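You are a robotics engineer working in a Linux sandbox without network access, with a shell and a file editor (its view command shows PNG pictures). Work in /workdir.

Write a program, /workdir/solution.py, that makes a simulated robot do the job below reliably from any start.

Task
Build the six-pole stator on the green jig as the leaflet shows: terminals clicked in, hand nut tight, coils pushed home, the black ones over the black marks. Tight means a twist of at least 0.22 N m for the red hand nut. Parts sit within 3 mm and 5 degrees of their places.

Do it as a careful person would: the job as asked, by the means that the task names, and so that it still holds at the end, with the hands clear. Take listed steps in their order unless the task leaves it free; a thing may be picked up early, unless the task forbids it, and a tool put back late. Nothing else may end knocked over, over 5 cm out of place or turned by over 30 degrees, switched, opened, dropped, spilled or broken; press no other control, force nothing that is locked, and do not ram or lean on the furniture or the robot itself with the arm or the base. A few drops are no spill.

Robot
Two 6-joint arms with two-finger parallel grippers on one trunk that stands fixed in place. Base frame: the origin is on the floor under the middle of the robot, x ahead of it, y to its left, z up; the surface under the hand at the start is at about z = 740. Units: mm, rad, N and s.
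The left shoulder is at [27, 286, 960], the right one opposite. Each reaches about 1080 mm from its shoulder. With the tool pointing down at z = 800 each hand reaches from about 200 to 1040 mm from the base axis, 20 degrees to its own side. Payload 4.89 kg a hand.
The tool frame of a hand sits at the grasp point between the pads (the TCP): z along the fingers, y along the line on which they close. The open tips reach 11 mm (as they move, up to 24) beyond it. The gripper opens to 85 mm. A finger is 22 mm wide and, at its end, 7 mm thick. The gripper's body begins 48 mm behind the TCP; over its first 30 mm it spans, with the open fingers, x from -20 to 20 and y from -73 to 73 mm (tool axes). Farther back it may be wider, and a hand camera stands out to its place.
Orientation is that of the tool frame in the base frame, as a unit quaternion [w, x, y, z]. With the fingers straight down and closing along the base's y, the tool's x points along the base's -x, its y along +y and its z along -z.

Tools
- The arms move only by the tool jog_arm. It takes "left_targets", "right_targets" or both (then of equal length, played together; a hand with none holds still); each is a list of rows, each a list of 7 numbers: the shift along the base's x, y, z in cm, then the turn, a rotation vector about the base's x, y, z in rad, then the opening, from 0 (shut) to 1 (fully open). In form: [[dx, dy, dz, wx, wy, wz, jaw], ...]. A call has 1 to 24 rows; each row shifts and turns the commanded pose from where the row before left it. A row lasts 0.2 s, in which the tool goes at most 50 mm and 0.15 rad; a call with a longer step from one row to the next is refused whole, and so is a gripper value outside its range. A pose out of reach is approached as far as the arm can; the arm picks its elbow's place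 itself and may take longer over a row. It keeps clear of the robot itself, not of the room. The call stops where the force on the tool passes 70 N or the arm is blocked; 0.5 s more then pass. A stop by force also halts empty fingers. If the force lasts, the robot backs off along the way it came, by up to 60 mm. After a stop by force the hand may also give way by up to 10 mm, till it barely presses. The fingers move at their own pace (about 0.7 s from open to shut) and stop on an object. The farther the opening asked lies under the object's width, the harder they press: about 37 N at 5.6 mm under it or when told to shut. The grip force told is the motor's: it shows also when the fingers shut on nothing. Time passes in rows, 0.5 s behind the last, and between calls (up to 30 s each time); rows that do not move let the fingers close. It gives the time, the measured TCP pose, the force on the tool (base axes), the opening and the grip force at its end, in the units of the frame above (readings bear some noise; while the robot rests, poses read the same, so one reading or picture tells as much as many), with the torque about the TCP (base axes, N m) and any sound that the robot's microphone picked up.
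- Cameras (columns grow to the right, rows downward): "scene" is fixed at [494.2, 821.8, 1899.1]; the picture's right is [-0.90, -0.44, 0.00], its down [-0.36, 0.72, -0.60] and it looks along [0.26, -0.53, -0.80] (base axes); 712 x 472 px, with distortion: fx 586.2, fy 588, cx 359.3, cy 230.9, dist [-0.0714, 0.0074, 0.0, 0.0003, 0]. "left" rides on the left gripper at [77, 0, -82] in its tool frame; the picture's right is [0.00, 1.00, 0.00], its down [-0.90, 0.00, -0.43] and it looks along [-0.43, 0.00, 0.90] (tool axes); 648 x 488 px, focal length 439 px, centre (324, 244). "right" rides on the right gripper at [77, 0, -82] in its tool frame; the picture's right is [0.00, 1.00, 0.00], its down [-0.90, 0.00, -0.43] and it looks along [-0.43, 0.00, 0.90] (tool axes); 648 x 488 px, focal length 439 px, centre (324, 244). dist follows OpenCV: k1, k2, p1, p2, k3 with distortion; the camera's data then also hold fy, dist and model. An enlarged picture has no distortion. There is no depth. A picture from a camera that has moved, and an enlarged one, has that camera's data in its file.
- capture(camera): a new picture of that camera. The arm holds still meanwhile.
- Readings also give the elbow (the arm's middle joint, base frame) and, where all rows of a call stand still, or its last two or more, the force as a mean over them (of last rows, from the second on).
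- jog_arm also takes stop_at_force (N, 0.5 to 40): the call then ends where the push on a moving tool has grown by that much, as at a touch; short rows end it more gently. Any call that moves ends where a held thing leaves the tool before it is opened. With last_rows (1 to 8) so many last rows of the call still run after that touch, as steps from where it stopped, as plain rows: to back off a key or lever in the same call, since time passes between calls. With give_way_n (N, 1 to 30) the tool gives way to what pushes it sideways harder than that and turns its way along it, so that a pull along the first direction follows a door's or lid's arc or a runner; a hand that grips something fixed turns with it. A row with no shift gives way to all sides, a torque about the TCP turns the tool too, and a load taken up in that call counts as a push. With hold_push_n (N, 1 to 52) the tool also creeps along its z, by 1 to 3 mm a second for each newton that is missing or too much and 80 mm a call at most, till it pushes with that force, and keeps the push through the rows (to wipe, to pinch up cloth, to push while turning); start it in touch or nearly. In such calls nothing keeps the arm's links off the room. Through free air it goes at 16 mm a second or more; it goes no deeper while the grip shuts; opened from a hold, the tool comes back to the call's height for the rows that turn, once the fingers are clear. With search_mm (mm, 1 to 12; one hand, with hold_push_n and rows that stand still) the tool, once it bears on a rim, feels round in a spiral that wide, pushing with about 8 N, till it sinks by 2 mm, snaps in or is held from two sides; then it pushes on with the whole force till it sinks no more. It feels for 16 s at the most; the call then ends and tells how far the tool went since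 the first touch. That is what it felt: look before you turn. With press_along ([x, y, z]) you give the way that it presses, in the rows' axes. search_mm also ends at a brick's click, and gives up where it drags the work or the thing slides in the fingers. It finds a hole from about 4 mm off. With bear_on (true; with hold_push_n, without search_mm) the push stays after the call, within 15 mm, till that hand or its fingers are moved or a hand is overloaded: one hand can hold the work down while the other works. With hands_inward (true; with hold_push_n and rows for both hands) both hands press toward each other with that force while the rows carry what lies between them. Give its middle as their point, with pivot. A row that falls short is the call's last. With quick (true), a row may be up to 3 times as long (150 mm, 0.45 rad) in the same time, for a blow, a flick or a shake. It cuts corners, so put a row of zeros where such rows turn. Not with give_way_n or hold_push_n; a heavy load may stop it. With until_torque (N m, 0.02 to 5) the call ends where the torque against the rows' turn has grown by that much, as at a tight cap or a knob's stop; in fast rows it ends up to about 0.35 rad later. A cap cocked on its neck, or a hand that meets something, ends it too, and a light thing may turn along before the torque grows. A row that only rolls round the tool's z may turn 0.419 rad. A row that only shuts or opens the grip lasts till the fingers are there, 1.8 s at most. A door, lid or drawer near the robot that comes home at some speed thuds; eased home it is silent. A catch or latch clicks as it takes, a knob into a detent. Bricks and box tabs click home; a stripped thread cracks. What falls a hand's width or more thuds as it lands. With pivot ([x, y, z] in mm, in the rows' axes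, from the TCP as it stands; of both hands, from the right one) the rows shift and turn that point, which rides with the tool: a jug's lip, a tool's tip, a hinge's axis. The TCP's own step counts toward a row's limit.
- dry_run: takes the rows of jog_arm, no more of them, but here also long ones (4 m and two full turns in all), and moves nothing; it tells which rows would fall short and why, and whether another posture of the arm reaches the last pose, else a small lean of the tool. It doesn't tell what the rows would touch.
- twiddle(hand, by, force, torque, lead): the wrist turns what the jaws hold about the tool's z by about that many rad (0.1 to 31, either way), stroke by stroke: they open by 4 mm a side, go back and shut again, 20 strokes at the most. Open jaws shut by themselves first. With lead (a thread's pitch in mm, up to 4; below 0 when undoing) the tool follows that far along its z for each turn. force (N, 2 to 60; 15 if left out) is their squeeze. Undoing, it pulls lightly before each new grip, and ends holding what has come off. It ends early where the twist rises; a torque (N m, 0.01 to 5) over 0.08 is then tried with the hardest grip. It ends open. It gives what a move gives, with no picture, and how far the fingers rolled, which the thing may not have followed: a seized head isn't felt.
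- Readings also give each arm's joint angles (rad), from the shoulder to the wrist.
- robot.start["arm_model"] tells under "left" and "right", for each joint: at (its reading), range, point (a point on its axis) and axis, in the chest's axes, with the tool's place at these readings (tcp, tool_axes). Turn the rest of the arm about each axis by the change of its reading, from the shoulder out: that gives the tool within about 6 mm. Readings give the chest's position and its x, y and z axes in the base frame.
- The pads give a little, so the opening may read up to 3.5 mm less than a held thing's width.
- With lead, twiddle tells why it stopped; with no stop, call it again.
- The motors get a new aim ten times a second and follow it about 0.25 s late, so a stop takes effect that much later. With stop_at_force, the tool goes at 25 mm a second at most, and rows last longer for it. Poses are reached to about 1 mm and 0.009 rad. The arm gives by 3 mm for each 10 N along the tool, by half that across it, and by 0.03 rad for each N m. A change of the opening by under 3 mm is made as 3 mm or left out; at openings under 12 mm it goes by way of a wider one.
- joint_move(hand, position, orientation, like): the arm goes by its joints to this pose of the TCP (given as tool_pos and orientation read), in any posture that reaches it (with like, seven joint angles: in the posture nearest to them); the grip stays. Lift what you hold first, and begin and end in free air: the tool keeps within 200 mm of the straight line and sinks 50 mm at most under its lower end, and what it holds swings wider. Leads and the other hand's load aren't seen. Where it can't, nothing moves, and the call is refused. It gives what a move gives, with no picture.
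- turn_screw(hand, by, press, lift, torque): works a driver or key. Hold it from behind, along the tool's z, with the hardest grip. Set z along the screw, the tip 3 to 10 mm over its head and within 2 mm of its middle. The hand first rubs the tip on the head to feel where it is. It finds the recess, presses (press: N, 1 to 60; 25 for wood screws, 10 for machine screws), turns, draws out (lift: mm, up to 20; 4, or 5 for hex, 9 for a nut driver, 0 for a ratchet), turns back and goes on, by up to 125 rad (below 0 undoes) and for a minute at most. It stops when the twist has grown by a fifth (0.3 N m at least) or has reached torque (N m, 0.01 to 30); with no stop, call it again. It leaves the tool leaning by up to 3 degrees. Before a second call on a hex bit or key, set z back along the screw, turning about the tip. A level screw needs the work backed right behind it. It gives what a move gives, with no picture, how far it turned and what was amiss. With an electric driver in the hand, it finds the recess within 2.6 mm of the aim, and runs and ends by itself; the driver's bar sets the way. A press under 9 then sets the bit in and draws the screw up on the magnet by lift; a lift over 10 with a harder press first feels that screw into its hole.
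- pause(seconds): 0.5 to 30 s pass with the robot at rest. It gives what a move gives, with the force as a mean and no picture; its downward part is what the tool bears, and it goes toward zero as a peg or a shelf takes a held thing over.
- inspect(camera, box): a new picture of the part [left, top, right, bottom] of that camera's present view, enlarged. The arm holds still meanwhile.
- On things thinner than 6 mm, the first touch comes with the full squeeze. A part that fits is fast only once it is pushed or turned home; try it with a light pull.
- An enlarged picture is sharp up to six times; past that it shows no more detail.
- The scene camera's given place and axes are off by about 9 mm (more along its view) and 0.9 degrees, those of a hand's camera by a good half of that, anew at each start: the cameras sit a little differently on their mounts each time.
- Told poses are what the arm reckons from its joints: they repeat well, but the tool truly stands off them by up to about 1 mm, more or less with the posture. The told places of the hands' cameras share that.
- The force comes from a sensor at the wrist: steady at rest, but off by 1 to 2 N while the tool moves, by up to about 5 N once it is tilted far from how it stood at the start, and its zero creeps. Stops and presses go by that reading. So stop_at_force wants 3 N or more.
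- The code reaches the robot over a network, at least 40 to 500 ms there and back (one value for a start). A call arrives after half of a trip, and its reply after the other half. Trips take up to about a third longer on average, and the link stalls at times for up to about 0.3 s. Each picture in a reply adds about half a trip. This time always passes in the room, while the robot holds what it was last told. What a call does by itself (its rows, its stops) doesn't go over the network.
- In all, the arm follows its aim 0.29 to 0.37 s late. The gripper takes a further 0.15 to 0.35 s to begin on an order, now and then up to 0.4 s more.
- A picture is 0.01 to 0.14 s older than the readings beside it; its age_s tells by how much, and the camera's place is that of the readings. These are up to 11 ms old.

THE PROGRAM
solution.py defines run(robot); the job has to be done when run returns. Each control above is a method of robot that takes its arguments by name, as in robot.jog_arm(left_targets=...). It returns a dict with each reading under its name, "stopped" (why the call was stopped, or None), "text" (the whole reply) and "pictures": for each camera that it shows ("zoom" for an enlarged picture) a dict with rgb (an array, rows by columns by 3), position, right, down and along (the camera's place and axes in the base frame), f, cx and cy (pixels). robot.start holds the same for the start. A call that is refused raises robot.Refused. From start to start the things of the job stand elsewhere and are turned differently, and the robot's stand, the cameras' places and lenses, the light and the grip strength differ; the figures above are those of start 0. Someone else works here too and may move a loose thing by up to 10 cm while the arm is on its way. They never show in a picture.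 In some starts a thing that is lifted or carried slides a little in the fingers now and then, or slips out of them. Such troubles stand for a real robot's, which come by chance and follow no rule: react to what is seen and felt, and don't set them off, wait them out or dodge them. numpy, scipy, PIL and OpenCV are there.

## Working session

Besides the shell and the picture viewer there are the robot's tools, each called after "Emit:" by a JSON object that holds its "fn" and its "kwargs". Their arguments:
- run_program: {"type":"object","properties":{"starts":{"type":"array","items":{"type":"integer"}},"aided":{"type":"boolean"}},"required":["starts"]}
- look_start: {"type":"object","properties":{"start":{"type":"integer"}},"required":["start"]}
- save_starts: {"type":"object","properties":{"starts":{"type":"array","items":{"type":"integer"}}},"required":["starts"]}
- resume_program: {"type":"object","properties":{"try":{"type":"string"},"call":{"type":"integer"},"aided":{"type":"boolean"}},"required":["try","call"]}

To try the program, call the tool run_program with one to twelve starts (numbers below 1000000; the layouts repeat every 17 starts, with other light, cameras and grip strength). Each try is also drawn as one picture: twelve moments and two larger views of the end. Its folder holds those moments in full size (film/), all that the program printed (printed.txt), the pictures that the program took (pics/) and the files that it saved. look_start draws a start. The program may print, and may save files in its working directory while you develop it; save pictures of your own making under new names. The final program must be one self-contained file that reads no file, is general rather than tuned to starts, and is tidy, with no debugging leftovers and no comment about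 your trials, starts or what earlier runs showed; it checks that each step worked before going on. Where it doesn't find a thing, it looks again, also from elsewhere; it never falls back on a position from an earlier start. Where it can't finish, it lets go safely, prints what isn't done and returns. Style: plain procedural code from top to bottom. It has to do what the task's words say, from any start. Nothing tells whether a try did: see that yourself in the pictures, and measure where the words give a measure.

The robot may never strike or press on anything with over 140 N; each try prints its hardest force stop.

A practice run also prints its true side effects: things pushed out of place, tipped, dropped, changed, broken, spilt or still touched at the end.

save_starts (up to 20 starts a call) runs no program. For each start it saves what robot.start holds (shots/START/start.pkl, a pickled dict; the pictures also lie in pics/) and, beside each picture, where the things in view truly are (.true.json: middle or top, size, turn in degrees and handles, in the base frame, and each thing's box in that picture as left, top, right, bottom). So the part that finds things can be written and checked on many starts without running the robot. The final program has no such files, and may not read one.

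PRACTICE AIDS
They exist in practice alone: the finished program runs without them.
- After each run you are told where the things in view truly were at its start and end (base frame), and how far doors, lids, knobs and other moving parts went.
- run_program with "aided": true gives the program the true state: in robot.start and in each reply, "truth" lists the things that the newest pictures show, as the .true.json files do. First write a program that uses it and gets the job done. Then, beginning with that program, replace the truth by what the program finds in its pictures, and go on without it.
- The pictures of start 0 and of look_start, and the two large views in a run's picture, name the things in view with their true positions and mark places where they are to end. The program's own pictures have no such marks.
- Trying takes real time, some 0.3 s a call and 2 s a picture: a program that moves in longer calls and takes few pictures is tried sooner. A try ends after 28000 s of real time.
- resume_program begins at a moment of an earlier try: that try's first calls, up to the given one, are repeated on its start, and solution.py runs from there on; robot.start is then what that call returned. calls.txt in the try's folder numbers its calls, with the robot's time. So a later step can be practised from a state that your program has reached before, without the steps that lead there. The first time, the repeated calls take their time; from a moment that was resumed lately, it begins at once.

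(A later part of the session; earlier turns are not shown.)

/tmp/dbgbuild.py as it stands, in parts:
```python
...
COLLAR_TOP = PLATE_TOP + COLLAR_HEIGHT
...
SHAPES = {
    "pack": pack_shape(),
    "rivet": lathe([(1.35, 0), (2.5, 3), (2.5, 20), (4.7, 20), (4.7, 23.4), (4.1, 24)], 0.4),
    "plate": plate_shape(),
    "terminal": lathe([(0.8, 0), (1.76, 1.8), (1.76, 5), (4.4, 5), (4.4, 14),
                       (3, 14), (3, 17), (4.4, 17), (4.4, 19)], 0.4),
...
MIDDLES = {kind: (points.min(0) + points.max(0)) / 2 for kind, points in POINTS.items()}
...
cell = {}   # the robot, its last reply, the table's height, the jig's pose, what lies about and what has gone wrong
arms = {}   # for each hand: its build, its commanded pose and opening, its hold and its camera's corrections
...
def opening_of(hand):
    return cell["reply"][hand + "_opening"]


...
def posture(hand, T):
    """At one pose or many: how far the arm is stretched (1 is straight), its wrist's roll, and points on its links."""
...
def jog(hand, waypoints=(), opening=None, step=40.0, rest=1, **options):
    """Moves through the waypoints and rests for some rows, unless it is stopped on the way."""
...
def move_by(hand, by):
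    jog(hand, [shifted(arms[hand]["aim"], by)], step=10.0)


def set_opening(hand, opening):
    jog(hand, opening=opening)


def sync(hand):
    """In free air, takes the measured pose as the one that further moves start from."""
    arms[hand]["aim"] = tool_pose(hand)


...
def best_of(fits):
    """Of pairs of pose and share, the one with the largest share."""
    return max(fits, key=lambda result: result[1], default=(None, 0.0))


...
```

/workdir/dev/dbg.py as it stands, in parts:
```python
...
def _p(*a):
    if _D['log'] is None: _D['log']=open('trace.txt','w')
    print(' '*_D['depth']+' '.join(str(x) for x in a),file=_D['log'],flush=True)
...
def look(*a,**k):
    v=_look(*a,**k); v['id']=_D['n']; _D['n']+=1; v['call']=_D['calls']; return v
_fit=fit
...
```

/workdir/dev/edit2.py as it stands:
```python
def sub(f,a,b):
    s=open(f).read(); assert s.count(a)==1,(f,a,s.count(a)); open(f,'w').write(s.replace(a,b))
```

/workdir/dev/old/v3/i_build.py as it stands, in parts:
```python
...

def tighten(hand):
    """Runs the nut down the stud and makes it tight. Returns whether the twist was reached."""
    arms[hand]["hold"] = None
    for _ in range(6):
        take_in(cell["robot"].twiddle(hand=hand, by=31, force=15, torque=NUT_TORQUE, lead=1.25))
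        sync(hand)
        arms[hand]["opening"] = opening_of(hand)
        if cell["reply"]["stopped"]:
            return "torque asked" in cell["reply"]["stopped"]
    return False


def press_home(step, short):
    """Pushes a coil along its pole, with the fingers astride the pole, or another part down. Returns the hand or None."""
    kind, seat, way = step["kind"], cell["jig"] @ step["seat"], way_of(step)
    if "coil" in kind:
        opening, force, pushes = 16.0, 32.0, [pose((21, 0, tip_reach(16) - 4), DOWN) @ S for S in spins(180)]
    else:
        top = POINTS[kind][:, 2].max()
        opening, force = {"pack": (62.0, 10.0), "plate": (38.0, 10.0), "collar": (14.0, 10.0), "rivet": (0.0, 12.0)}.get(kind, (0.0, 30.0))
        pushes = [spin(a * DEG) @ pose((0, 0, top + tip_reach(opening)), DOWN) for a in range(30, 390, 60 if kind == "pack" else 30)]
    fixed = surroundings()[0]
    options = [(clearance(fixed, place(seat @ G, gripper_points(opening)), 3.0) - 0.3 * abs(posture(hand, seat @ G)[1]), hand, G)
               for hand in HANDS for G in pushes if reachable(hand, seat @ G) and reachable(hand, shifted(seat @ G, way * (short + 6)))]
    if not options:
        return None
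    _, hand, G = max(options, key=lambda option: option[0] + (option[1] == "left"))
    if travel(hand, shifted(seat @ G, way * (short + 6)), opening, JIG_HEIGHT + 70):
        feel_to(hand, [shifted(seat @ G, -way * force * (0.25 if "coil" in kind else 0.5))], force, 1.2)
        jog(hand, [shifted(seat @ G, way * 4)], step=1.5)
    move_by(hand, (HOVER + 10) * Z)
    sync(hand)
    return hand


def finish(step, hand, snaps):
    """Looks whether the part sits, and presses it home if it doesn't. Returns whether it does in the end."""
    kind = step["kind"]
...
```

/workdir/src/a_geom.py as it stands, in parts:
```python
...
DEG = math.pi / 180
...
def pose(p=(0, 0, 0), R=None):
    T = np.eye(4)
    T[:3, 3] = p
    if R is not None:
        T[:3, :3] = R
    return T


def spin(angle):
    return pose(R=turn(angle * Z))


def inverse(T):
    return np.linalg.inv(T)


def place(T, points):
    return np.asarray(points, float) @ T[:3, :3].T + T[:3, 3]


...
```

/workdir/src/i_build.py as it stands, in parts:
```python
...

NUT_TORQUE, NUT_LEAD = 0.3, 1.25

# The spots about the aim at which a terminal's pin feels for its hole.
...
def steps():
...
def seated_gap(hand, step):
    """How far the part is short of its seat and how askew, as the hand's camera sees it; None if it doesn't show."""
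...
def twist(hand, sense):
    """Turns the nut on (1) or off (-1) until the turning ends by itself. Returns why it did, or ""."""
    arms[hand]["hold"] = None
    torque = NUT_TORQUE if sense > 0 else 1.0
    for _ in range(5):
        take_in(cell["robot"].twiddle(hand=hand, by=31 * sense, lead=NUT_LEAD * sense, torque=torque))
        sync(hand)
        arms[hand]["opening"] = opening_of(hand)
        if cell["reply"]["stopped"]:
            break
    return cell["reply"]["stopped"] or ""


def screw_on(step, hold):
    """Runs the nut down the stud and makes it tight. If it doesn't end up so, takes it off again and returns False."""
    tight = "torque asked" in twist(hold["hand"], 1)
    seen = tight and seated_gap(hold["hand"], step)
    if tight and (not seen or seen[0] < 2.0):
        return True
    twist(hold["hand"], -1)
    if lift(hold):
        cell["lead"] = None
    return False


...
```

Emit:
{"fn": "run_program", "kwargs": {"starts": [87,94,110,78,102], "aided": true}}

```text
start 87: the program ran to its end; ended at 1298 s after 510 calls; force stops 0; side effects: none; picture: runs/055_start87/film.png
truly, at the start (base frame, mm): lamination pack middle [690.0, 235.0, 756.0], turned -78.0 degrees; lamination pack middle [720.0, 380.0, 756.0], turned -110.0 degrees; lamination pack middle [840.0, 295.0, 756.0], turned -82.0 degrees; copper rivet middle [839.0, -228.0, 752.0], turned -44.0 degrees; copper rivet middle [511.0, -6.0, 752.0], turned -69.0 degrees; copper rivet middle [827.0, 2.0, 752.0], turned 179.0 degrees; copper coil middle [750.0, -207.0, 754.0], turned 130.0 degrees; copper coil middle [602.0, 132.0, 754.0], turned -28.0 degrees; black coil middle [882.0, -229.0, 754.0], turned -33.0 degrees; copper coil middle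 [816.0, 203.0, 754.0], turned 114.0 degrees; copper coil middle [605.0, 29.0, 754.0], turned -94.0 degrees; black coil middle [674.0, -228.0, 754.0], turned -161.0 degrees; terminal plate middle [755.0, -310.0, 757.0], turned -75.0 degrees; clamp collar middle [692.0, -120.0, 750.0], turned -18.0 degrees; brass terminal middle [838.0, 38.0, 744.0], turned -17.0 degrees; brass terminal middle [741.0, 143.0, 744.0], turned -60.0 degrees
truly, at the end (base frame, mm): lamination pack middle [720.0, 49.0, 787.0], turned -90.0 degrees; lamination pack middle [720.0, 49.0, 782.0], turned -90.0 degrees; lamination pack middle [720.0, 50.0, 791.0], turned -90.0 degrees; copper rivet middle [709.0, 68.0, 786.0], turned -79.0 degrees; copper rivet middle [709.0, 31.0, 786.0], turned -20.0 degrees; copper coil middle [750.0, -207.0, 754.0], turned 130.0 degrees; copper coil middle [602.0, 132.0, 754.0], turned -28.0 degrees; black coil middle [882.0, -229.0, 754.0], turned -33.0 degrees; copper coil middle [816.0, 203.0, 754.0], turned 114.0 degrees; copper coil middle [605.0, 29.0, 754.0], turned -94.0 degrees; black coil middle [674.0, -228.0, 754.0], turned -161.0 degrees; terminal plate middle [719.0, 50.0, 797.0], turned -90.0 degrees; clamp collar middle [720.0, 50.0, 810.0], turned 1.0 degrees; brass terminal middle [698.0, 49.0, 804.0], turned 163.0 degrees; brass terminal middle [730.0, 31.0, 804.0], turned 129.0 degrees; brass terminal middle [730.0, 68.0, 804.0], turned -150.0 degrees

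start 94: the program ran to its end; ended at 1422 s after 569 calls; force stops 0; side effects: none; picture: runs/055_start94/film.png
truly, at the start (base frame, mm): lamination pack middle [590.0, 335.0, 756.0], turned -78.0 degrees; lamination pack middle [620.0, 480.0, 756.0], turned -110.0 degrees; lamination pack middle [740.0, 395.0, 756.0], turned -82.0 degrees; copper rivet middle [510.0, 201.0, 752.0], turned -119.0 degrees; copper rivet middle [608.0, -80.0, 752.0], turned -144.0 degrees; copper rivet middle [813.0, 14.0, 752.0], turned -175.0 degrees; copper coil middle [507.0, -88.0, 754.0], turned 113.0 degrees; copper coil middle [738.0, -166.0, 754.0], turned -93.0 degrees; black coil middle [799.0, -47.0, 754.0], turned 8.0 degrees; copper coil middle [708.0, 292.0, 754.0], turned -70.0 degrees; copper coil middle [717.0, -326.0, 754.0], turned -105.0 degrees; black coil middle [616.0, 18.0, 754.0], turned 33.0 degrees; terminal plate middle [655.0, -210.0, 757.0], turned -75.0 degrees; clamp collar middle [454.0, -159.0, 750.0], turned 56.0 degrees; brass terminal middle [631.0, -39.0, 744.0], turned 83.0 degrees; brass terminal middle [475.0, 125.0, 744.0], turned -170.0 degrees
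truly, at the end (base frame, mm): lamination pack middle [620.0, 150.0, 787.0], turned -90.0 degrees; lamination pack middle [620.0, 150.0, 782.0], turned -90.0 degrees; lamination pack middle [620.0, 150.0, 791.0], turned -90.0 degrees; copper rivet middle [609.0, 132.0, 786.0], turned -68.0 degrees; copper rivet middle [609.0, 168.0, 786.0], turned 174.0 degrees; copper coil middle [507.0, -88.0, 754.0], turned 113.0 degrees; copper coil middle [738.0, -166.0, 754.0], turned -93.0 degrees; copper coil middle [708.0, 292.0, 754.0], turned -70.0 degrees; copper coil middle [717.0, -326.0, 754.0], turned -105.0 degrees; black coil middle [616.0, 18.0, 754.0], turned 33.0 degrees; terminal plate middle [620.0, 150.0, 797.0], turned -90.0 degrees; clamp collar middle [620.0, 150.0, 810.0], turned 85.0 degrees; brass terminal middle [598.0, 150.0, 804.0], turned 176.0 degrees; brass terminal middle [630.0, 169.0, 804.0], turned -162.0 degrees; red hand nut middle [620.0, 150.0, 830.0], turned -143.0 degrees; leaflet middle [941.0, 186.0, 873.0], turned -88.0 degrees
The left hand has lost or missed a nut.
The left hand has lost or missed a nut.

start 110: the program ran to its end; ended at 1612 s after 598 calls; force stops 0; side effects: none; picture: runs/055_start110/film.png
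truly, at the start (base frame, mm): lamination pack middle [740.0, 285.0, 756.0], turned -78.0 degrees; lamination pack middle [770.0, 430.0, 756.0], turned -110.0 degrees; lamination pack middle [890.0, 345.0, 756.0], turned -82.0 degrees; copper rivet middle [756.0, -120.0, 752.0], turned 108.0 degrees; copper rivet middle [860.0, 184.0, 752.0], turned -53.0 degrees; copper rivet middle [965.0, 457.0, 752.0], turned -69.0 degrees; copper coil middle [950.0, -261.0, 754.0], turned -46.0 degrees; copper coil middle [901.0, 91.0, 754.0], turned 143.0 degrees; black coil middle [941.0, 9.0, 754.0], turned 10.0 degrees; copper coil middle [846.0, -139.0, 754.0], turned -159.0 degrees; copper coil middle [606.0, -117.0, 754.0], turned -54.0 degrees; black coil middle [643.0, -257.0, 754.0], turned 5.0 degrees; terminal plate middle [806.0, -262.0, 757.0], turned -74.0 degrees; clamp collar middle [894.0, -200.0, 750.0], turned 59.0 degrees; brass terminal middle [862.0, 242.0, 744.0], turned -67.0 degrees; brass terminal middle [963.0, -115.0, 744.0], turned 121.0 degrees
truly, at the end (base frame, mm): lamination pack middle [769.0, 100.0, 787.0], turned -90.0 degrees; lamination pack middle [770.0, 100.0, 782.0], turned -90.0 degrees; lamination pack middle [770.0, 100.0, 791.0], turned -91.0 degrees; copper rivet middle [759.0, 82.0, 786.0], turned -9.0 degrees; copper rivet middle [759.0, 118.0, 786.0], turned -115.0 degrees; copper coil middle [950.0, -261.0, 754.0], turned -46.0 degrees; copper coil middle [901.0, 91.0, 754.0], turned 143.0 degrees; black coil middle [941.0, 9.0, 754.0], turned 10.0 degrees; copper coil middle [846.0, -139.0, 754.0], turned -159.0 degrees; copper coil middle [606.0, -117.0, 754.0], turned -54.0 degrees; black coil middle [643.0,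 -257.0, 754.0], turned 5.0 degrees; terminal plate middle [769.0, 100.0, 797.0], turned -90.0 degrees; clamp collar middle [769.0, 100.0, 810.0], turned 71.0 degrees; brass terminal middle [780.0, 81.0, 804.0], turned 150.0 degrees; brass terminal middle [780.0, 118.0, 804.0], turned -165.0 degrees; brass terminal middle [748.0, 100.0, 804.0], turned 167.0 degrees

start 78: the program ran to its end; ended at 1402 s after 565 calls; force stops 0; side effects: none; picture: runs/055_start78/film.png
truly, at the start (base frame, mm): lamination pack middle [790.0, 335.0, 756.0], turned -78.0 degrees; lamination pack middle [820.0, 480.0, 756.0], turned -110.0 degrees; lamination pack middle [940.0, 395.0, 756.0], turned -82.0 degrees; copper rivet middle [709.0, 279.0, 752.0], turned -64.0 degrees; copper rivet middle [899.0, 167.0, 752.0], turned -108.0 degrees; copper rivet middle [860.0, -107.0, 752.0], turned -22.0 degrees; copper coil middle [859.0, 10.0, 754.0], turned -3.0 degrees; copper coil middle [637.0, 168.0, 754.0], turned -111.0 degrees; black coil middle [942.0, -248.0, 754.0], turned -14.0 degrees; copper coil middle [676.0, 51.0, 754.0], turned 43.0 degrees; copper coil middle [699.0, 128.0, 754.0], turned -70.0 degrees; black coil middle [923.0, 77.0, 754.0], turned -26.0 degrees; terminal plate middle [855.0, -210.0, 757.0], turned -75.0 degrees; clamp collar middle [674.0, -92.0, 750.0], turned -105.0 degrees; brass terminal middle [905.0, 252.0, 744.0], turned -161.0 degrees; brass terminal middle [987.0, 55.0, 744.0], turned 83.0 degrees
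truly, at the end (base frame, mm): lamination pack middle [820.0, 149.0, 787.0], turned -90.0 degrees; lamination pack middle [820.0, 150.0, 782.0], turned -90.0 degrees; lamination pack middle [820.0, 149.0, 791.0], turned -90.0 degrees; copper rivet middle [809.0, 168.0, 786.0], turned -100.0 degrees; copper rivet middle [809.0, 132.0, 786.0], turned -69.0 degrees; copper coil middle [859.0, 10.0, 754.0], turned -3.0 degrees; copper coil middle [637.0, 168.0, 754.0], turned -111.0 degrees; copper coil middle [676.0, 51.0, 754.0], turned 43.0 degrees; copper coil middle [699.0, 128.0, 754.0], turned -70.0 degrees; black coil middle [923.0, 77.0, 754.0], turned -26.0 degrees; terminal plate middle [820.0, 150.0, 797.0], turned -91.0 degrees; clamp collar middle [820.0, 150.0, 810.0], turned -91.0 degrees; brass terminal middle [799.0, 150.0, 804.0], turned 144.0 degrees; brass terminal middle [831.0, 168.0, 804.0], turned -140.0 degrees; red hand nut middle [820.0, 150.0, 830.0], turned -96.0 degrees; leaflet middle [1141.0, 132.0, 873.0], turned -90.0 degrees

start 102: the program ran to its end; ended at 1479 s after 574 calls; force stops 0; side effects: none; picture: runs/055_start102/film.png
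truly, at the start (base frame, mm): lamination pack middle [790.0, 285.0, 756.0], turned -78.0 degrees; lamination pack middle [820.0, 430.0, 756.0], turned -110.0 degrees; lamination pack middle [940.0, 345.0, 756.0], turned -82.0 degrees; copper rivet middle [923.0, 127.0, 752.0], turned 12.0 degrees; copper rivet middle [985.0, 36.0, 752.0], turned 134.0 degrees; copper rivet middle [732.0, 189.0, 752.0], turned 177.0 degrees; copper coil middle [795.0, -59.0, 754.0], turned -180.0 degrees; copper coil middle [715.0, 68.0, 754.0], turned 167.0 degrees; black coil middle [718.0, -260.0, 754.0], turned -88.0 degrees; copper coil middle [884.0, 235.0, 754.0], turned -149.0 degrees; copper coil middle [807.0, -168.0, 754.0], turned 84.0 degrees; black coil middle [1032.0, -149.0, 754.0], turned 109.0 degrees; terminal plate middle [855.0, -260.0, 757.0], turned -75.0 degrees; clamp collar middle [847.0, -7.0, 750.0], turned 55.0 degrees; brass terminal middle [705.0, -144.0, 744.0], turned -64.0 degrees; brass terminal middle [799.0, -121.0, 744.0], turned 44.0 degrees
truly, at the end (base frame, mm): lamination pack middle [820.0, 100.0, 787.0], turned 90.0 degrees; lamination pack middle [821.0, 100.0, 782.0], turned -90.0 degrees; lamination pack middle [821.0, 100.0, 791.0], turned -90.0 degrees; copper rivet middle [810.0, 118.0, 786.0], turned -23.0 degrees; copper rivet middle [810.0, 82.0, 786.0], turned -8.0 degrees; copper coil middle [795.0, -59.0, 754.0], turned -180.0 degrees; copper coil middle [715.0, 68.0, 754.0], turned 167.0 degrees; black coil middle [718.0, -260.0, 754.0], turned -88.0 degrees; copper coil middle [884.0, 235.0, 754.0], turned -149.0 degrees; copper coil middle [807.0, -168.0, 754.0], turned 84.0 degrees; black coil middle [1032.0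, -149.0, 754.0], turned 109.0 degrees; terminal plate middle [820.0, 100.0, 797.0], turned -90.0 degrees; clamp collar middle [820.0, 100.0, 810.0], turned 89.0 degrees; brass terminal middle [830.0, 82.0, 804.0], turned 148.0 degrees; brass terminal middle [830.0, 119.0, 804.0], turned -147.0 degrees; brass terminal middle [798.0, 100.0, 804.0], turned 180.0 degrees
The left hand has lost or missed a pack.
```

```bash
cd /workdir; for s in 87 94 110 78 102; do echo "== $s"; grep NUT runs/055_start$s/trace.txt | sed 's/ *NUT //; s/ \[.*\]//' | tr '\n' '|'; echo; done; grep -n -E "keyed|\[.:pack\]|pack" runs/055_start102/trace.txt | grep -v "fit\[" | cut -c1-170 | head -60
```

```text
== 87
a0 (1.9, 0.3, 0.97) zero -0.02 grip 29.7 32.1 0.0|2.5 0.36 -0.03 -0.01 32.1|5.0 0.26 0.05 0.14 32.1|7.5 0.42 0.08 0.15 32.1|10.0 0.27 0.09 0.04 32.1|12.5 0.47 0.1 0.07 32.1|15.0 0.51 0.17 0.14 32.1|17.5 0.61 0.24 0.2 32.1|20.0 0.58 0.21 0.24 32.4|22.5 0.73 0.27 0.17 32.4|25.0 0.76 0.2 0.34 32.4|27.5 0.81 0.39 0.37 32.4|30.0 0.82 0.44 0.41 32.4|32.5 0.76 0.44 0.25 32.7|35.0 0.85 0.44 0.41 33.2|37.5 0.75 0.38 0.35 33.5|40.0 0.73 0.34 0.35 34.0|a1 (30.5, 53.6, 0.95)|-2.5 0.17 0.36 32.7|-5.0 -0.11 0.19 32.1|-7.5 -0.58 -0.28 32.1|-10.0 -0.83 -0.25 32.4|-12.5 -0.83 -0.42 32.4|-15.0 -0.57 -0.3 32.4|-17.5 -0.71 -0.22 32.4|-20.0 -0.43 -0.24 32.4|-22.5 -0.45 -0.13 32.1|-25.0 -0.37 -0.2 32.1|-27.5 -0.5 -0.15 32.1|-30.0 -0.43 -0.23 32.1|-32.5 -0.37 -0.07 32.1|-35.0 -0.38 0.01 32.1|a2 (58.8, 0.5, 0.97)|
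== 94
a0 (5.3, 0.1, 0.97) zero -0.01 grip 22.2 31.9 0.07|2.5 0.34 -0.01 0.14 31.9|5.0 0.4 0.15 0.08 31.9|7.5 0.42 0.14 0.07 31.9|10.0 0.4 0.14 0.08 31.9|12.5 0.44 0.22 0.23 31.9|15.0 0.53 0.18 0.11 31.9|17.5 0.53 0.24 0.19 31.9|20.0 0.57 0.19 0.22 32.5|22.5 0.59 0.32 0.25 32.5|25.0 0.72 0.23 0.21 32.5|27.5 0.62 0.28 0.32 32.5|30.0 0.58 0.29 0.33 33.2|32.5 0.56 0.33 0.24 33.6|35.0 0.54 0.3 0.27 34.0|a1 (38.5, 54.1, 0.95)|-2.5 0.14 0.27 32.9|-5.0 -0.11 0.0 31.9|-7.5 -0.53 -0.12 31.9|-10.0 -0.53 -0.19 32.5|-12.5 -0.56 -0.24 32.5|-15.0 -0.45 -0.3 32.5|-17.5 -0.38 -0.27 32.5|-20.0 -0.47 -0.23 31.9|-22.5 -0.25 -0.05 31.9|-25.0 -0.39 -0.02 31.9|-27.5 -0.3 0.02 31.9|-30.0 -0.35 -0.03 31.9|-32.5 -0.25 0.04 31.9|-35.0 -0.32 -0.12 31.9|a2 (7.1, 0.4, 0.96)|
== 110
a0 (12.2, 0.0, 0.98) zero 0.0 grip 36.5 32.0 0.1|2.5 0.2 -0.03 0.17 32.0|5.0 0.33 -0.02 0.2 32.0|7.5 0.17 0.0 0.03 32.0|10.0 0.3 0.13 -0.04 32.0|12.5 0.21 0.05 -0.03 32.0|15.0 0.35 0.03 0.19 32.0|17.5 0.39 0.06 0.22 32.0|20.0 0.45 0.28 0.22 32.0|22.5 0.35 0.12 0.1 32.0|25.0 0.52 0.08 0.12 32.0|27.5 0.63 0.32 0.3 32.0|30.0 0.67 0.21 0.28 32.0|32.5 0.76 0.37 0.16 32.0|35.0 0.64 0.33 0.33 32.0|37.5 0.82 0.37 0.33 32.3|40.0 0.92 0.37 0.41 32.3|42.5 0.89 0.5 0.43 32.3|45.0 1.01 0.38 0.53 32.3|47.5 0.96 0.51 0.52 32.3|50.0 0.78 0.46 0.54 32.3|52.5 1.0 0.47 0.57 32.6|55.0 1.02 0.55 0.45 33.6|57.5 0.96 0.53 0.43 33.9|a1 (22.2, 54.7, 0.97)|-2.5 0.24 0.47 32.3|-5.0 -0.26 -0.02 32.0|-7.5 -0.84 -0.37 32.3|-10.0 -0.99 -0.51 32.3|-12.5 -1.0 -0.21 32.3|-15.0 -0.77 -0.51 32.3|-17.5 -0.76 -0.52 32.3|-20.0 -0.54 -0.31 32.3|-22.5 -0.56 -0.21 32.3|-25.0 -0.67 -0.41 32.0|-27.5 -0.54 -0.32 32.0|-30.0 -0.53 -0.01 32.0|-32.5 -0.51 -0.34 32.0|-35.0 -0.42 -0.03 32.0|a2 (51.0, 0.9, 0.96)|
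== 78
a0 (2.9, 0.1, 0.96) zero 0.02 grip 30.9 31.9 0.03|2.5 0.34 0.17 0.1 31.9|5.0 0.36 0.01 0.02 31.9|7.5 0.48 0.19 0.19 31.9|10.0 0.43 0.26 0.07 31.9|12.5 0.43 0.23 0.08 31.9|15.0 0.51 0.14 0.16 31.9|17.5 0.54 0.19 0.14 31.9|20.0 0.57 0.23 0.23 31.9|22.5 0.57 0.32 0.29 31.9|25.0 0.68 0.3 0.32 32.3|27.5 0.79 0.32 0.3 32.3|30.0 0.79 0.35 0.29 32.3|32.5 0.84 0.38 0.38 32.3|35.0 0.82 0.45 0.41 32.3|37.5 0.87 0.46 0.42 32.8|40.0 0.62 0.48 0.44 33.2|42.5 0.81 0.45 0.41 33.6|45.0 0.78 0.35 0.4 34.0|a1 (26.4, 53.4, 0.92)|-2.5 0.27 0.46 32.8|-5.0 0.14 0.24 32.3|-7.5 -0.5 -0.24 31.9|-10.0 -0.85 -0.33 32.3|-12.5 -0.55 -0.27 32.3|-15.0 -0.64 -0.37 32.3|-17.5 -0.69 -0.36 32.3|-20.0 -0.56 -0.19 32.3|-22.5 -0.55 -0.06 32.3|-25.0 -0.31 -0.29 32.3|-27.5 -0.43 -0.07 31.9|-30.0 -0.2 -0.2 31.9|-32.5 -0.06 0.05 31.9|-35.0 -0.34 0.03 31.9|a2 (54.4, 0.5, 0.95)|
== 102
a0 (58.6, 0.4, 0.96) zero 0.02 grip 44.8 31.9 -0.09|2.5 0.43 -0.1 -0.07 31.9|5.0 0.42 0.28 0.16 31.9|7.5 0.2 -0.03 0.01 31.9|10.0 0.4 0.25 0.33 31.9|12.5 0.54 0.34 0.03 31.9|15.0 0.63 0.31 0.29 31.9|17.5 0.66 0.16 0.43 31.9|20.0 0.64 0.34 0.21 31.9|22.5 0.69 0.35 0.38 31.9|25.0 0.7 0.47 0.35 31.9|27.5 0.84 0.38 0.29 32.5|30.0 0.94 0.46 0.56 32.5|32.5 1.03 0.53 0.39 32.5|35.0 0.99 0.6 0.63 32.5|37.5 1.11 0.71 0.65 32.5|a1 (23.9, 59.3, 0.94)|-2.5 -0.93 -0.49 31.9|-5.0 -0.82 -0.42 32.5|-7.5 -0.91 -0.55 32.5|-10.0 -0.68 -0.57 32.5|-12.5 -0.82 -0.41 31.9|-15.0 -0.54 -0.22 31.9|-17.5 -0.65 -0.44 31.9|-20.0 -0.42 -0.09 31.9|-22.5 -0.58 -0.1 31.9|-25.0 -0.29 -0.16 31.9|-27.5 -0.15 -0.13 31.9|-30.0 -0.36 -0.21 31.9|-32.5 -0.35 -0.02 31.9|-35.0 -0.27 -0.12 31.9|a2 (58.1, 0.3, 0.96)|
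13:known <pack [821.9 431.  756.2] up[ 0. -0.  1.] s0.92 rise0.00>
15:known <pack [942.  346.5 756.1] up[-0. -0.  1.] s0.81 rise0.00>
16:known <pack [791.6 286.1 756.2] up[-0. -0.  1.] s0.73 rise0.00>
31:> do_step <step pack [0. 0. 0.]> t=100.1 call=51
33: > examine <pack [821.9 431.  756.2] up[ 0. -0.  1.] s0.92 rise0.00> t=133.5 call=59
39: < examine <pack [821.7 430.8 756.1] up[0. 0. 1.] s1.00 rise-0.06> cpu4
42: > pick_up <pack [821.7 430.8 756.1] up[0. 0. 1.] s1.00 rise-0.06> <left w64.6 o77.6 c0.2 tilt0 tool[822. 431. 771.] G[ 0.   0.  17.6]> t=142.9 call=64
47: > slide_in <step pack [0. 0. 0.]> <left w64.6 o77.6 c0.0 tilt0 tool[822. 101. 799.] G[ 0.   0.  17.6]> t=158.2 call=69
48:  > line_up <step pack [0. 0. 0.]> <left w64.6 o77.6 c0.0 tilt0 tool[822. 101. 799.] G[ 0.   0.  17.6]> t=158.2 call=69
52:    held v30 pack 0.90 slid [ 0.2 -0.1  0.2] [-0.2  0.4  0. ]
57:   held v31 pack 0.90 slid [ 0.1  0.  -0.1] [0.1 0.1 0. ]
63: > finish <step pack [0. 0. 0.]> left t=174.9 call=76
64:  > seated_gap left <step pack [0. 0. 0.]> t=174.9 call=76
73:> do_step <step pack [0. 0. 5.]> t=174.9 call=77
74: > examine <pack [792.  286.2 756.2] up[-0. -0.  1.] s0.80 rise0.00> t=188.6 call=83
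80: < examine <pack [791.5 285.9 756.1] up[-0. -0.  1.] s1.00 rise0.33> cpu4
83: > pick_up <pack [791.5 285.9 756.1] up[-0. -0.  1.] s1.00 rise0.33> <left w64.6 o77.6 c0.1 tilt0 tool[791. 286. 771.] G[ 0.   0.  17.6]> t=197.4 call=88
88: > slide_in <step pack [0. 0. 5.]> <left w64.6 o77.6 c0.8 tilt0 tool[822. 101. 804.] G[ 0.   0.  17.6]> t=212.0 call=93
89:  > line_up <step pack [0. 0. 5.]> <left w64.6 o77.6 c0.8 tilt0 tool[822. 101. 804.] G[ 0.   0.  17.6]> t=212.0 call=93
94: > finish <step pack [0. 0. 5.]> None True t=216.2 call=95
95:  > seated_gap left <step pack [0. 0. 5.]> t=218.6 call=96
102:  > seated_gap right <step pack [0. 0. 5.]> t=227.9 call=99
109:  > seated_gap left <step pack [0. 0. 5.]> t=238.5 call=102
116:  > seated_gap left <step pack [0. 0. 5.]> t=247.1 call=105
124: > search pack [821.56 101.99 878.38] t=247.1 call=106
125:  > stray_on_work pack t=247.1 call=106
127:   > examine <pack [736.3 212.4 754.4] up[-0.07 -0.2   0.98] s0.00 rise0.00> t=264.0 call=113
143:   < examine <pack [734.  215.8 748.8] up[ 0.12 -0.07  0.99] s1.00 rise0.27> cpu21
144:  < stray_on_work <pack [734.  215.8 748.8] up[ 0.12 -0.07  0.99] s1.00 rise0.27> cpu72
145: < search <pack [734.  215.8 748.8] up[ 0.12 -0.07  0.99] s1.00 rise0.27> cpu72
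148: > pick_up <pack [734.  215.8 748.8] up[ 0.12 -0.07  0.99] s1.00 rise0.27> <left w64.6 o77.6 c0.7 tilt8 tool[733. 217. 764.] G[ 0.   0.  17.6]> t=303.2 call=118
153: > slide_in <step pack [0. 0. 5.]> <left w64.6 o77.6 c0.8 tilt0 tool[822. 101. 804.] G[ 0.   0.  17.6]> t=334.0 call=123
154:  > line_up <step pack [0. 0. 5.]> <left w64.6 o77.6 c0.8 tilt0 tool[822. 101. 804.] G[ 0.   0.  17.6]> t=334.0 call=123
158:    held v51 pack 0.88 slid [-0.4 -0.2  0.1] [-0.3  0.2 -0. ]
163:   held v52 pack 0.89 slid [ 0.1  0.  -0.2] [0.1 0.1 0. ]
169: > finish <step pack [0. 0. 5.]> left t=349.4 call=130
170:  > seated_gap left <step pack [0. 0. 5.]> t=349.4 call=130
179:> do_step <step pack [0. 0. 9.]> t=349.4 call=131
180: > examine <pack [941.5 346.2 756. ] up[-0. -0.  1.] s0.80 rise0.00> t=363.0 call=137
186: < examine <pack [941.3 345.8 756.1] up[-0. -0.  1.] s1.00 rise0.14> cpu4
189: > pick_up <pack [941.3 345.8 756.1] up[-0. -0.  1.] s1.00 rise0.14> <left w64.6 o77.6 c0.1 tilt0 tool[941. 346. 771.] G[ 0.   0.  17.6]> t=373.1 call=142
194: > slide_in <step pack [0. 0. 9.]> <left w64.6 o77.6 c0.8 tilt0 tool[822. 101. 809.] G[ 0.   0.  17.6]> t=389.2 call=147
195:  > line_up <step pack [0. 0. 9.]> <left w64.6 o77.6 c0.8 tilt0 tool[822. 101. 809.] G[ 0.   0.  17.6]> t=389.2 call=147
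199:    held v61 pack 0.89 slid [-0.5 -0.1  0.5] [ 0.2 -0.3  0. ]
210:   held v62 pack 0.87 slid [ 0.1  0.  -0.1] [0.1 0.  0.1]
216: > finish <step pack [0. 0. 9.]> left t=405.0 call=154
217:  > seated_gap left <step pack [0. 0. 9.]> t=405.0 call=154
```

```bash
cd /workdir && cp -r src dev/old/v11pre && python3 - <<'E'
exec(open('/workdir/dev/edit2.py').read())
sub('src/i_build.py','''NUT_TORQUE, NUT_LEAD = 0.3, 1.25
''','''# The nut's pitch, and in N m: the twist at which it counts as seated, the least that passes as tight, and the aim.
NUT_LEAD, NUT_SEATED, NUT_TIGHT, NUT_AIM = 1.25, 0.3, 0.45, 0.75
''')
sub('src/i_build.py','''    torque = NUT_TORQUE if sense > 0 else 1.0
''','''    torque = NUT_SEATED if sense > 0 else 1.0
''')
sub('src/i_build.py','''def screw_on(step, hold):
    """Runs the nut down the stud and makes it tight. If it doesn't end up so, takes it off again and returns False."""
    tight = "torque asked" in twist(hold["hand"], 1)
    seen = tight and seated_gap(hold["hand"], step)
    if tight and (not seen or seen[0] < 2.0):
        return True
    twist(hold["hand"], -1)
''','''def tighten(hand):
    """Turns the seated nut on, step by step, up to the aim or until its lobes part the fingers. Returns its twist.

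    The torque scatters in this grip, so it counts as a mean over three steps.
    """
    arm, opening = arms[hand], arms[hand]["opening"]
    lobes = round(posture(hand, arm["aim"])[1] / (60 * DEG))
    jog(hand, [arm["aim"] @ spin(-lobes * 60 * DEG)])
    zero = cell["reply"][hand + "_wrist_torque"][2]
    set_opening(hand, 0.0)
    torques, widths, reached = [0.0, 0.0], [opening_of(hand)], 0.0
    while reached < NUT_AIM and widths[-1] < min(widths) + 1.2 and len(widths) < 36:
        jog(hand, [arm["aim"] @ spin(2.5 * DEG)], rest=0)
        torques.append(cell["reply"][hand + "_wrist_torque"][2] - zero)
        widths.append(opening_of(hand))
        reached = max(reached, np.mean(torques[-3:]))
    jog(hand, [arm["aim"] @ spin(-1.5 * DEG)])
    set_opening(hand, opening)
    sync(hand)
    return reached


def screw_on(step, hold):
    """Runs the nut down the stud and makes it tight. If it doesn't end up so, takes it off again and returns False."""
    hand = hold["hand"]
    for _ in range(3):
        if "torque asked" not in twist(hand, 1):
            break
        seen = seated_gap(hand, step)
        if seen and seen[0] > 2.0:
            break
        reached = tighten(hand)
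        if reached > NUT_TIGHT:
            print(f"The nut is tightened to {reached:.2f} N m.")
            return True
    twist(hand, -1)
''')
E
cat > dev/x_nut2.py <<'E'

def nut_angle(hand):
    seat = cell["jig"] @ pose(COLLAR_TOP * Z)
    sync(hand); move_by(hand, 30 * Z); sync(hand)
    view = look(hand, place(seat, MIDDLES["nut"]), 34)
    T, share = best_of(_fit([view], SHAPES["nut"], seat @ spin(a * DEG), (0.5, 0.5, 1.0, 0.005, 0.005, 0.1), (1.0, 0.6, 0.4, 0.3)) for a in range(0, 60, 4))
    sync(hand); move_by(hand, -30 * Z); sync(hand)
    R = inverse(seat) @ T
    t = inverse(view["tool"]) @ T
    return round(math.degrees(math.atan2(R[1, 0], R[0, 0])) % 60, 1), round(math.degrees(math.atan2(t[1, 0], t[0, 0])) % 60, 1), round(float(share), 2)

_tighten = tighten
def tighten(hand):
    _p("NUT before", nut_angle(hand), "roll", round(math.degrees(posture(hand, arms[hand]["aim"])[1])))
    r = _tighten(hand)
    _p("NUT after", nut_angle(hand), "roll", round(math.degrees(posture(hand, arms[hand]["aim"])[1])), "reached", round(r, 2))
    return r
E
awk 'length>120' src/*.py; dev/mk.sh dev/dbg.py dev/x_nut2.py; grep -n "def spin" -A4 src/a_geom.py
```

```text
61:def spin(angle):
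62-    return pose(R=turn(angle * Z))
63-
64-
65-def inverse(T):
```

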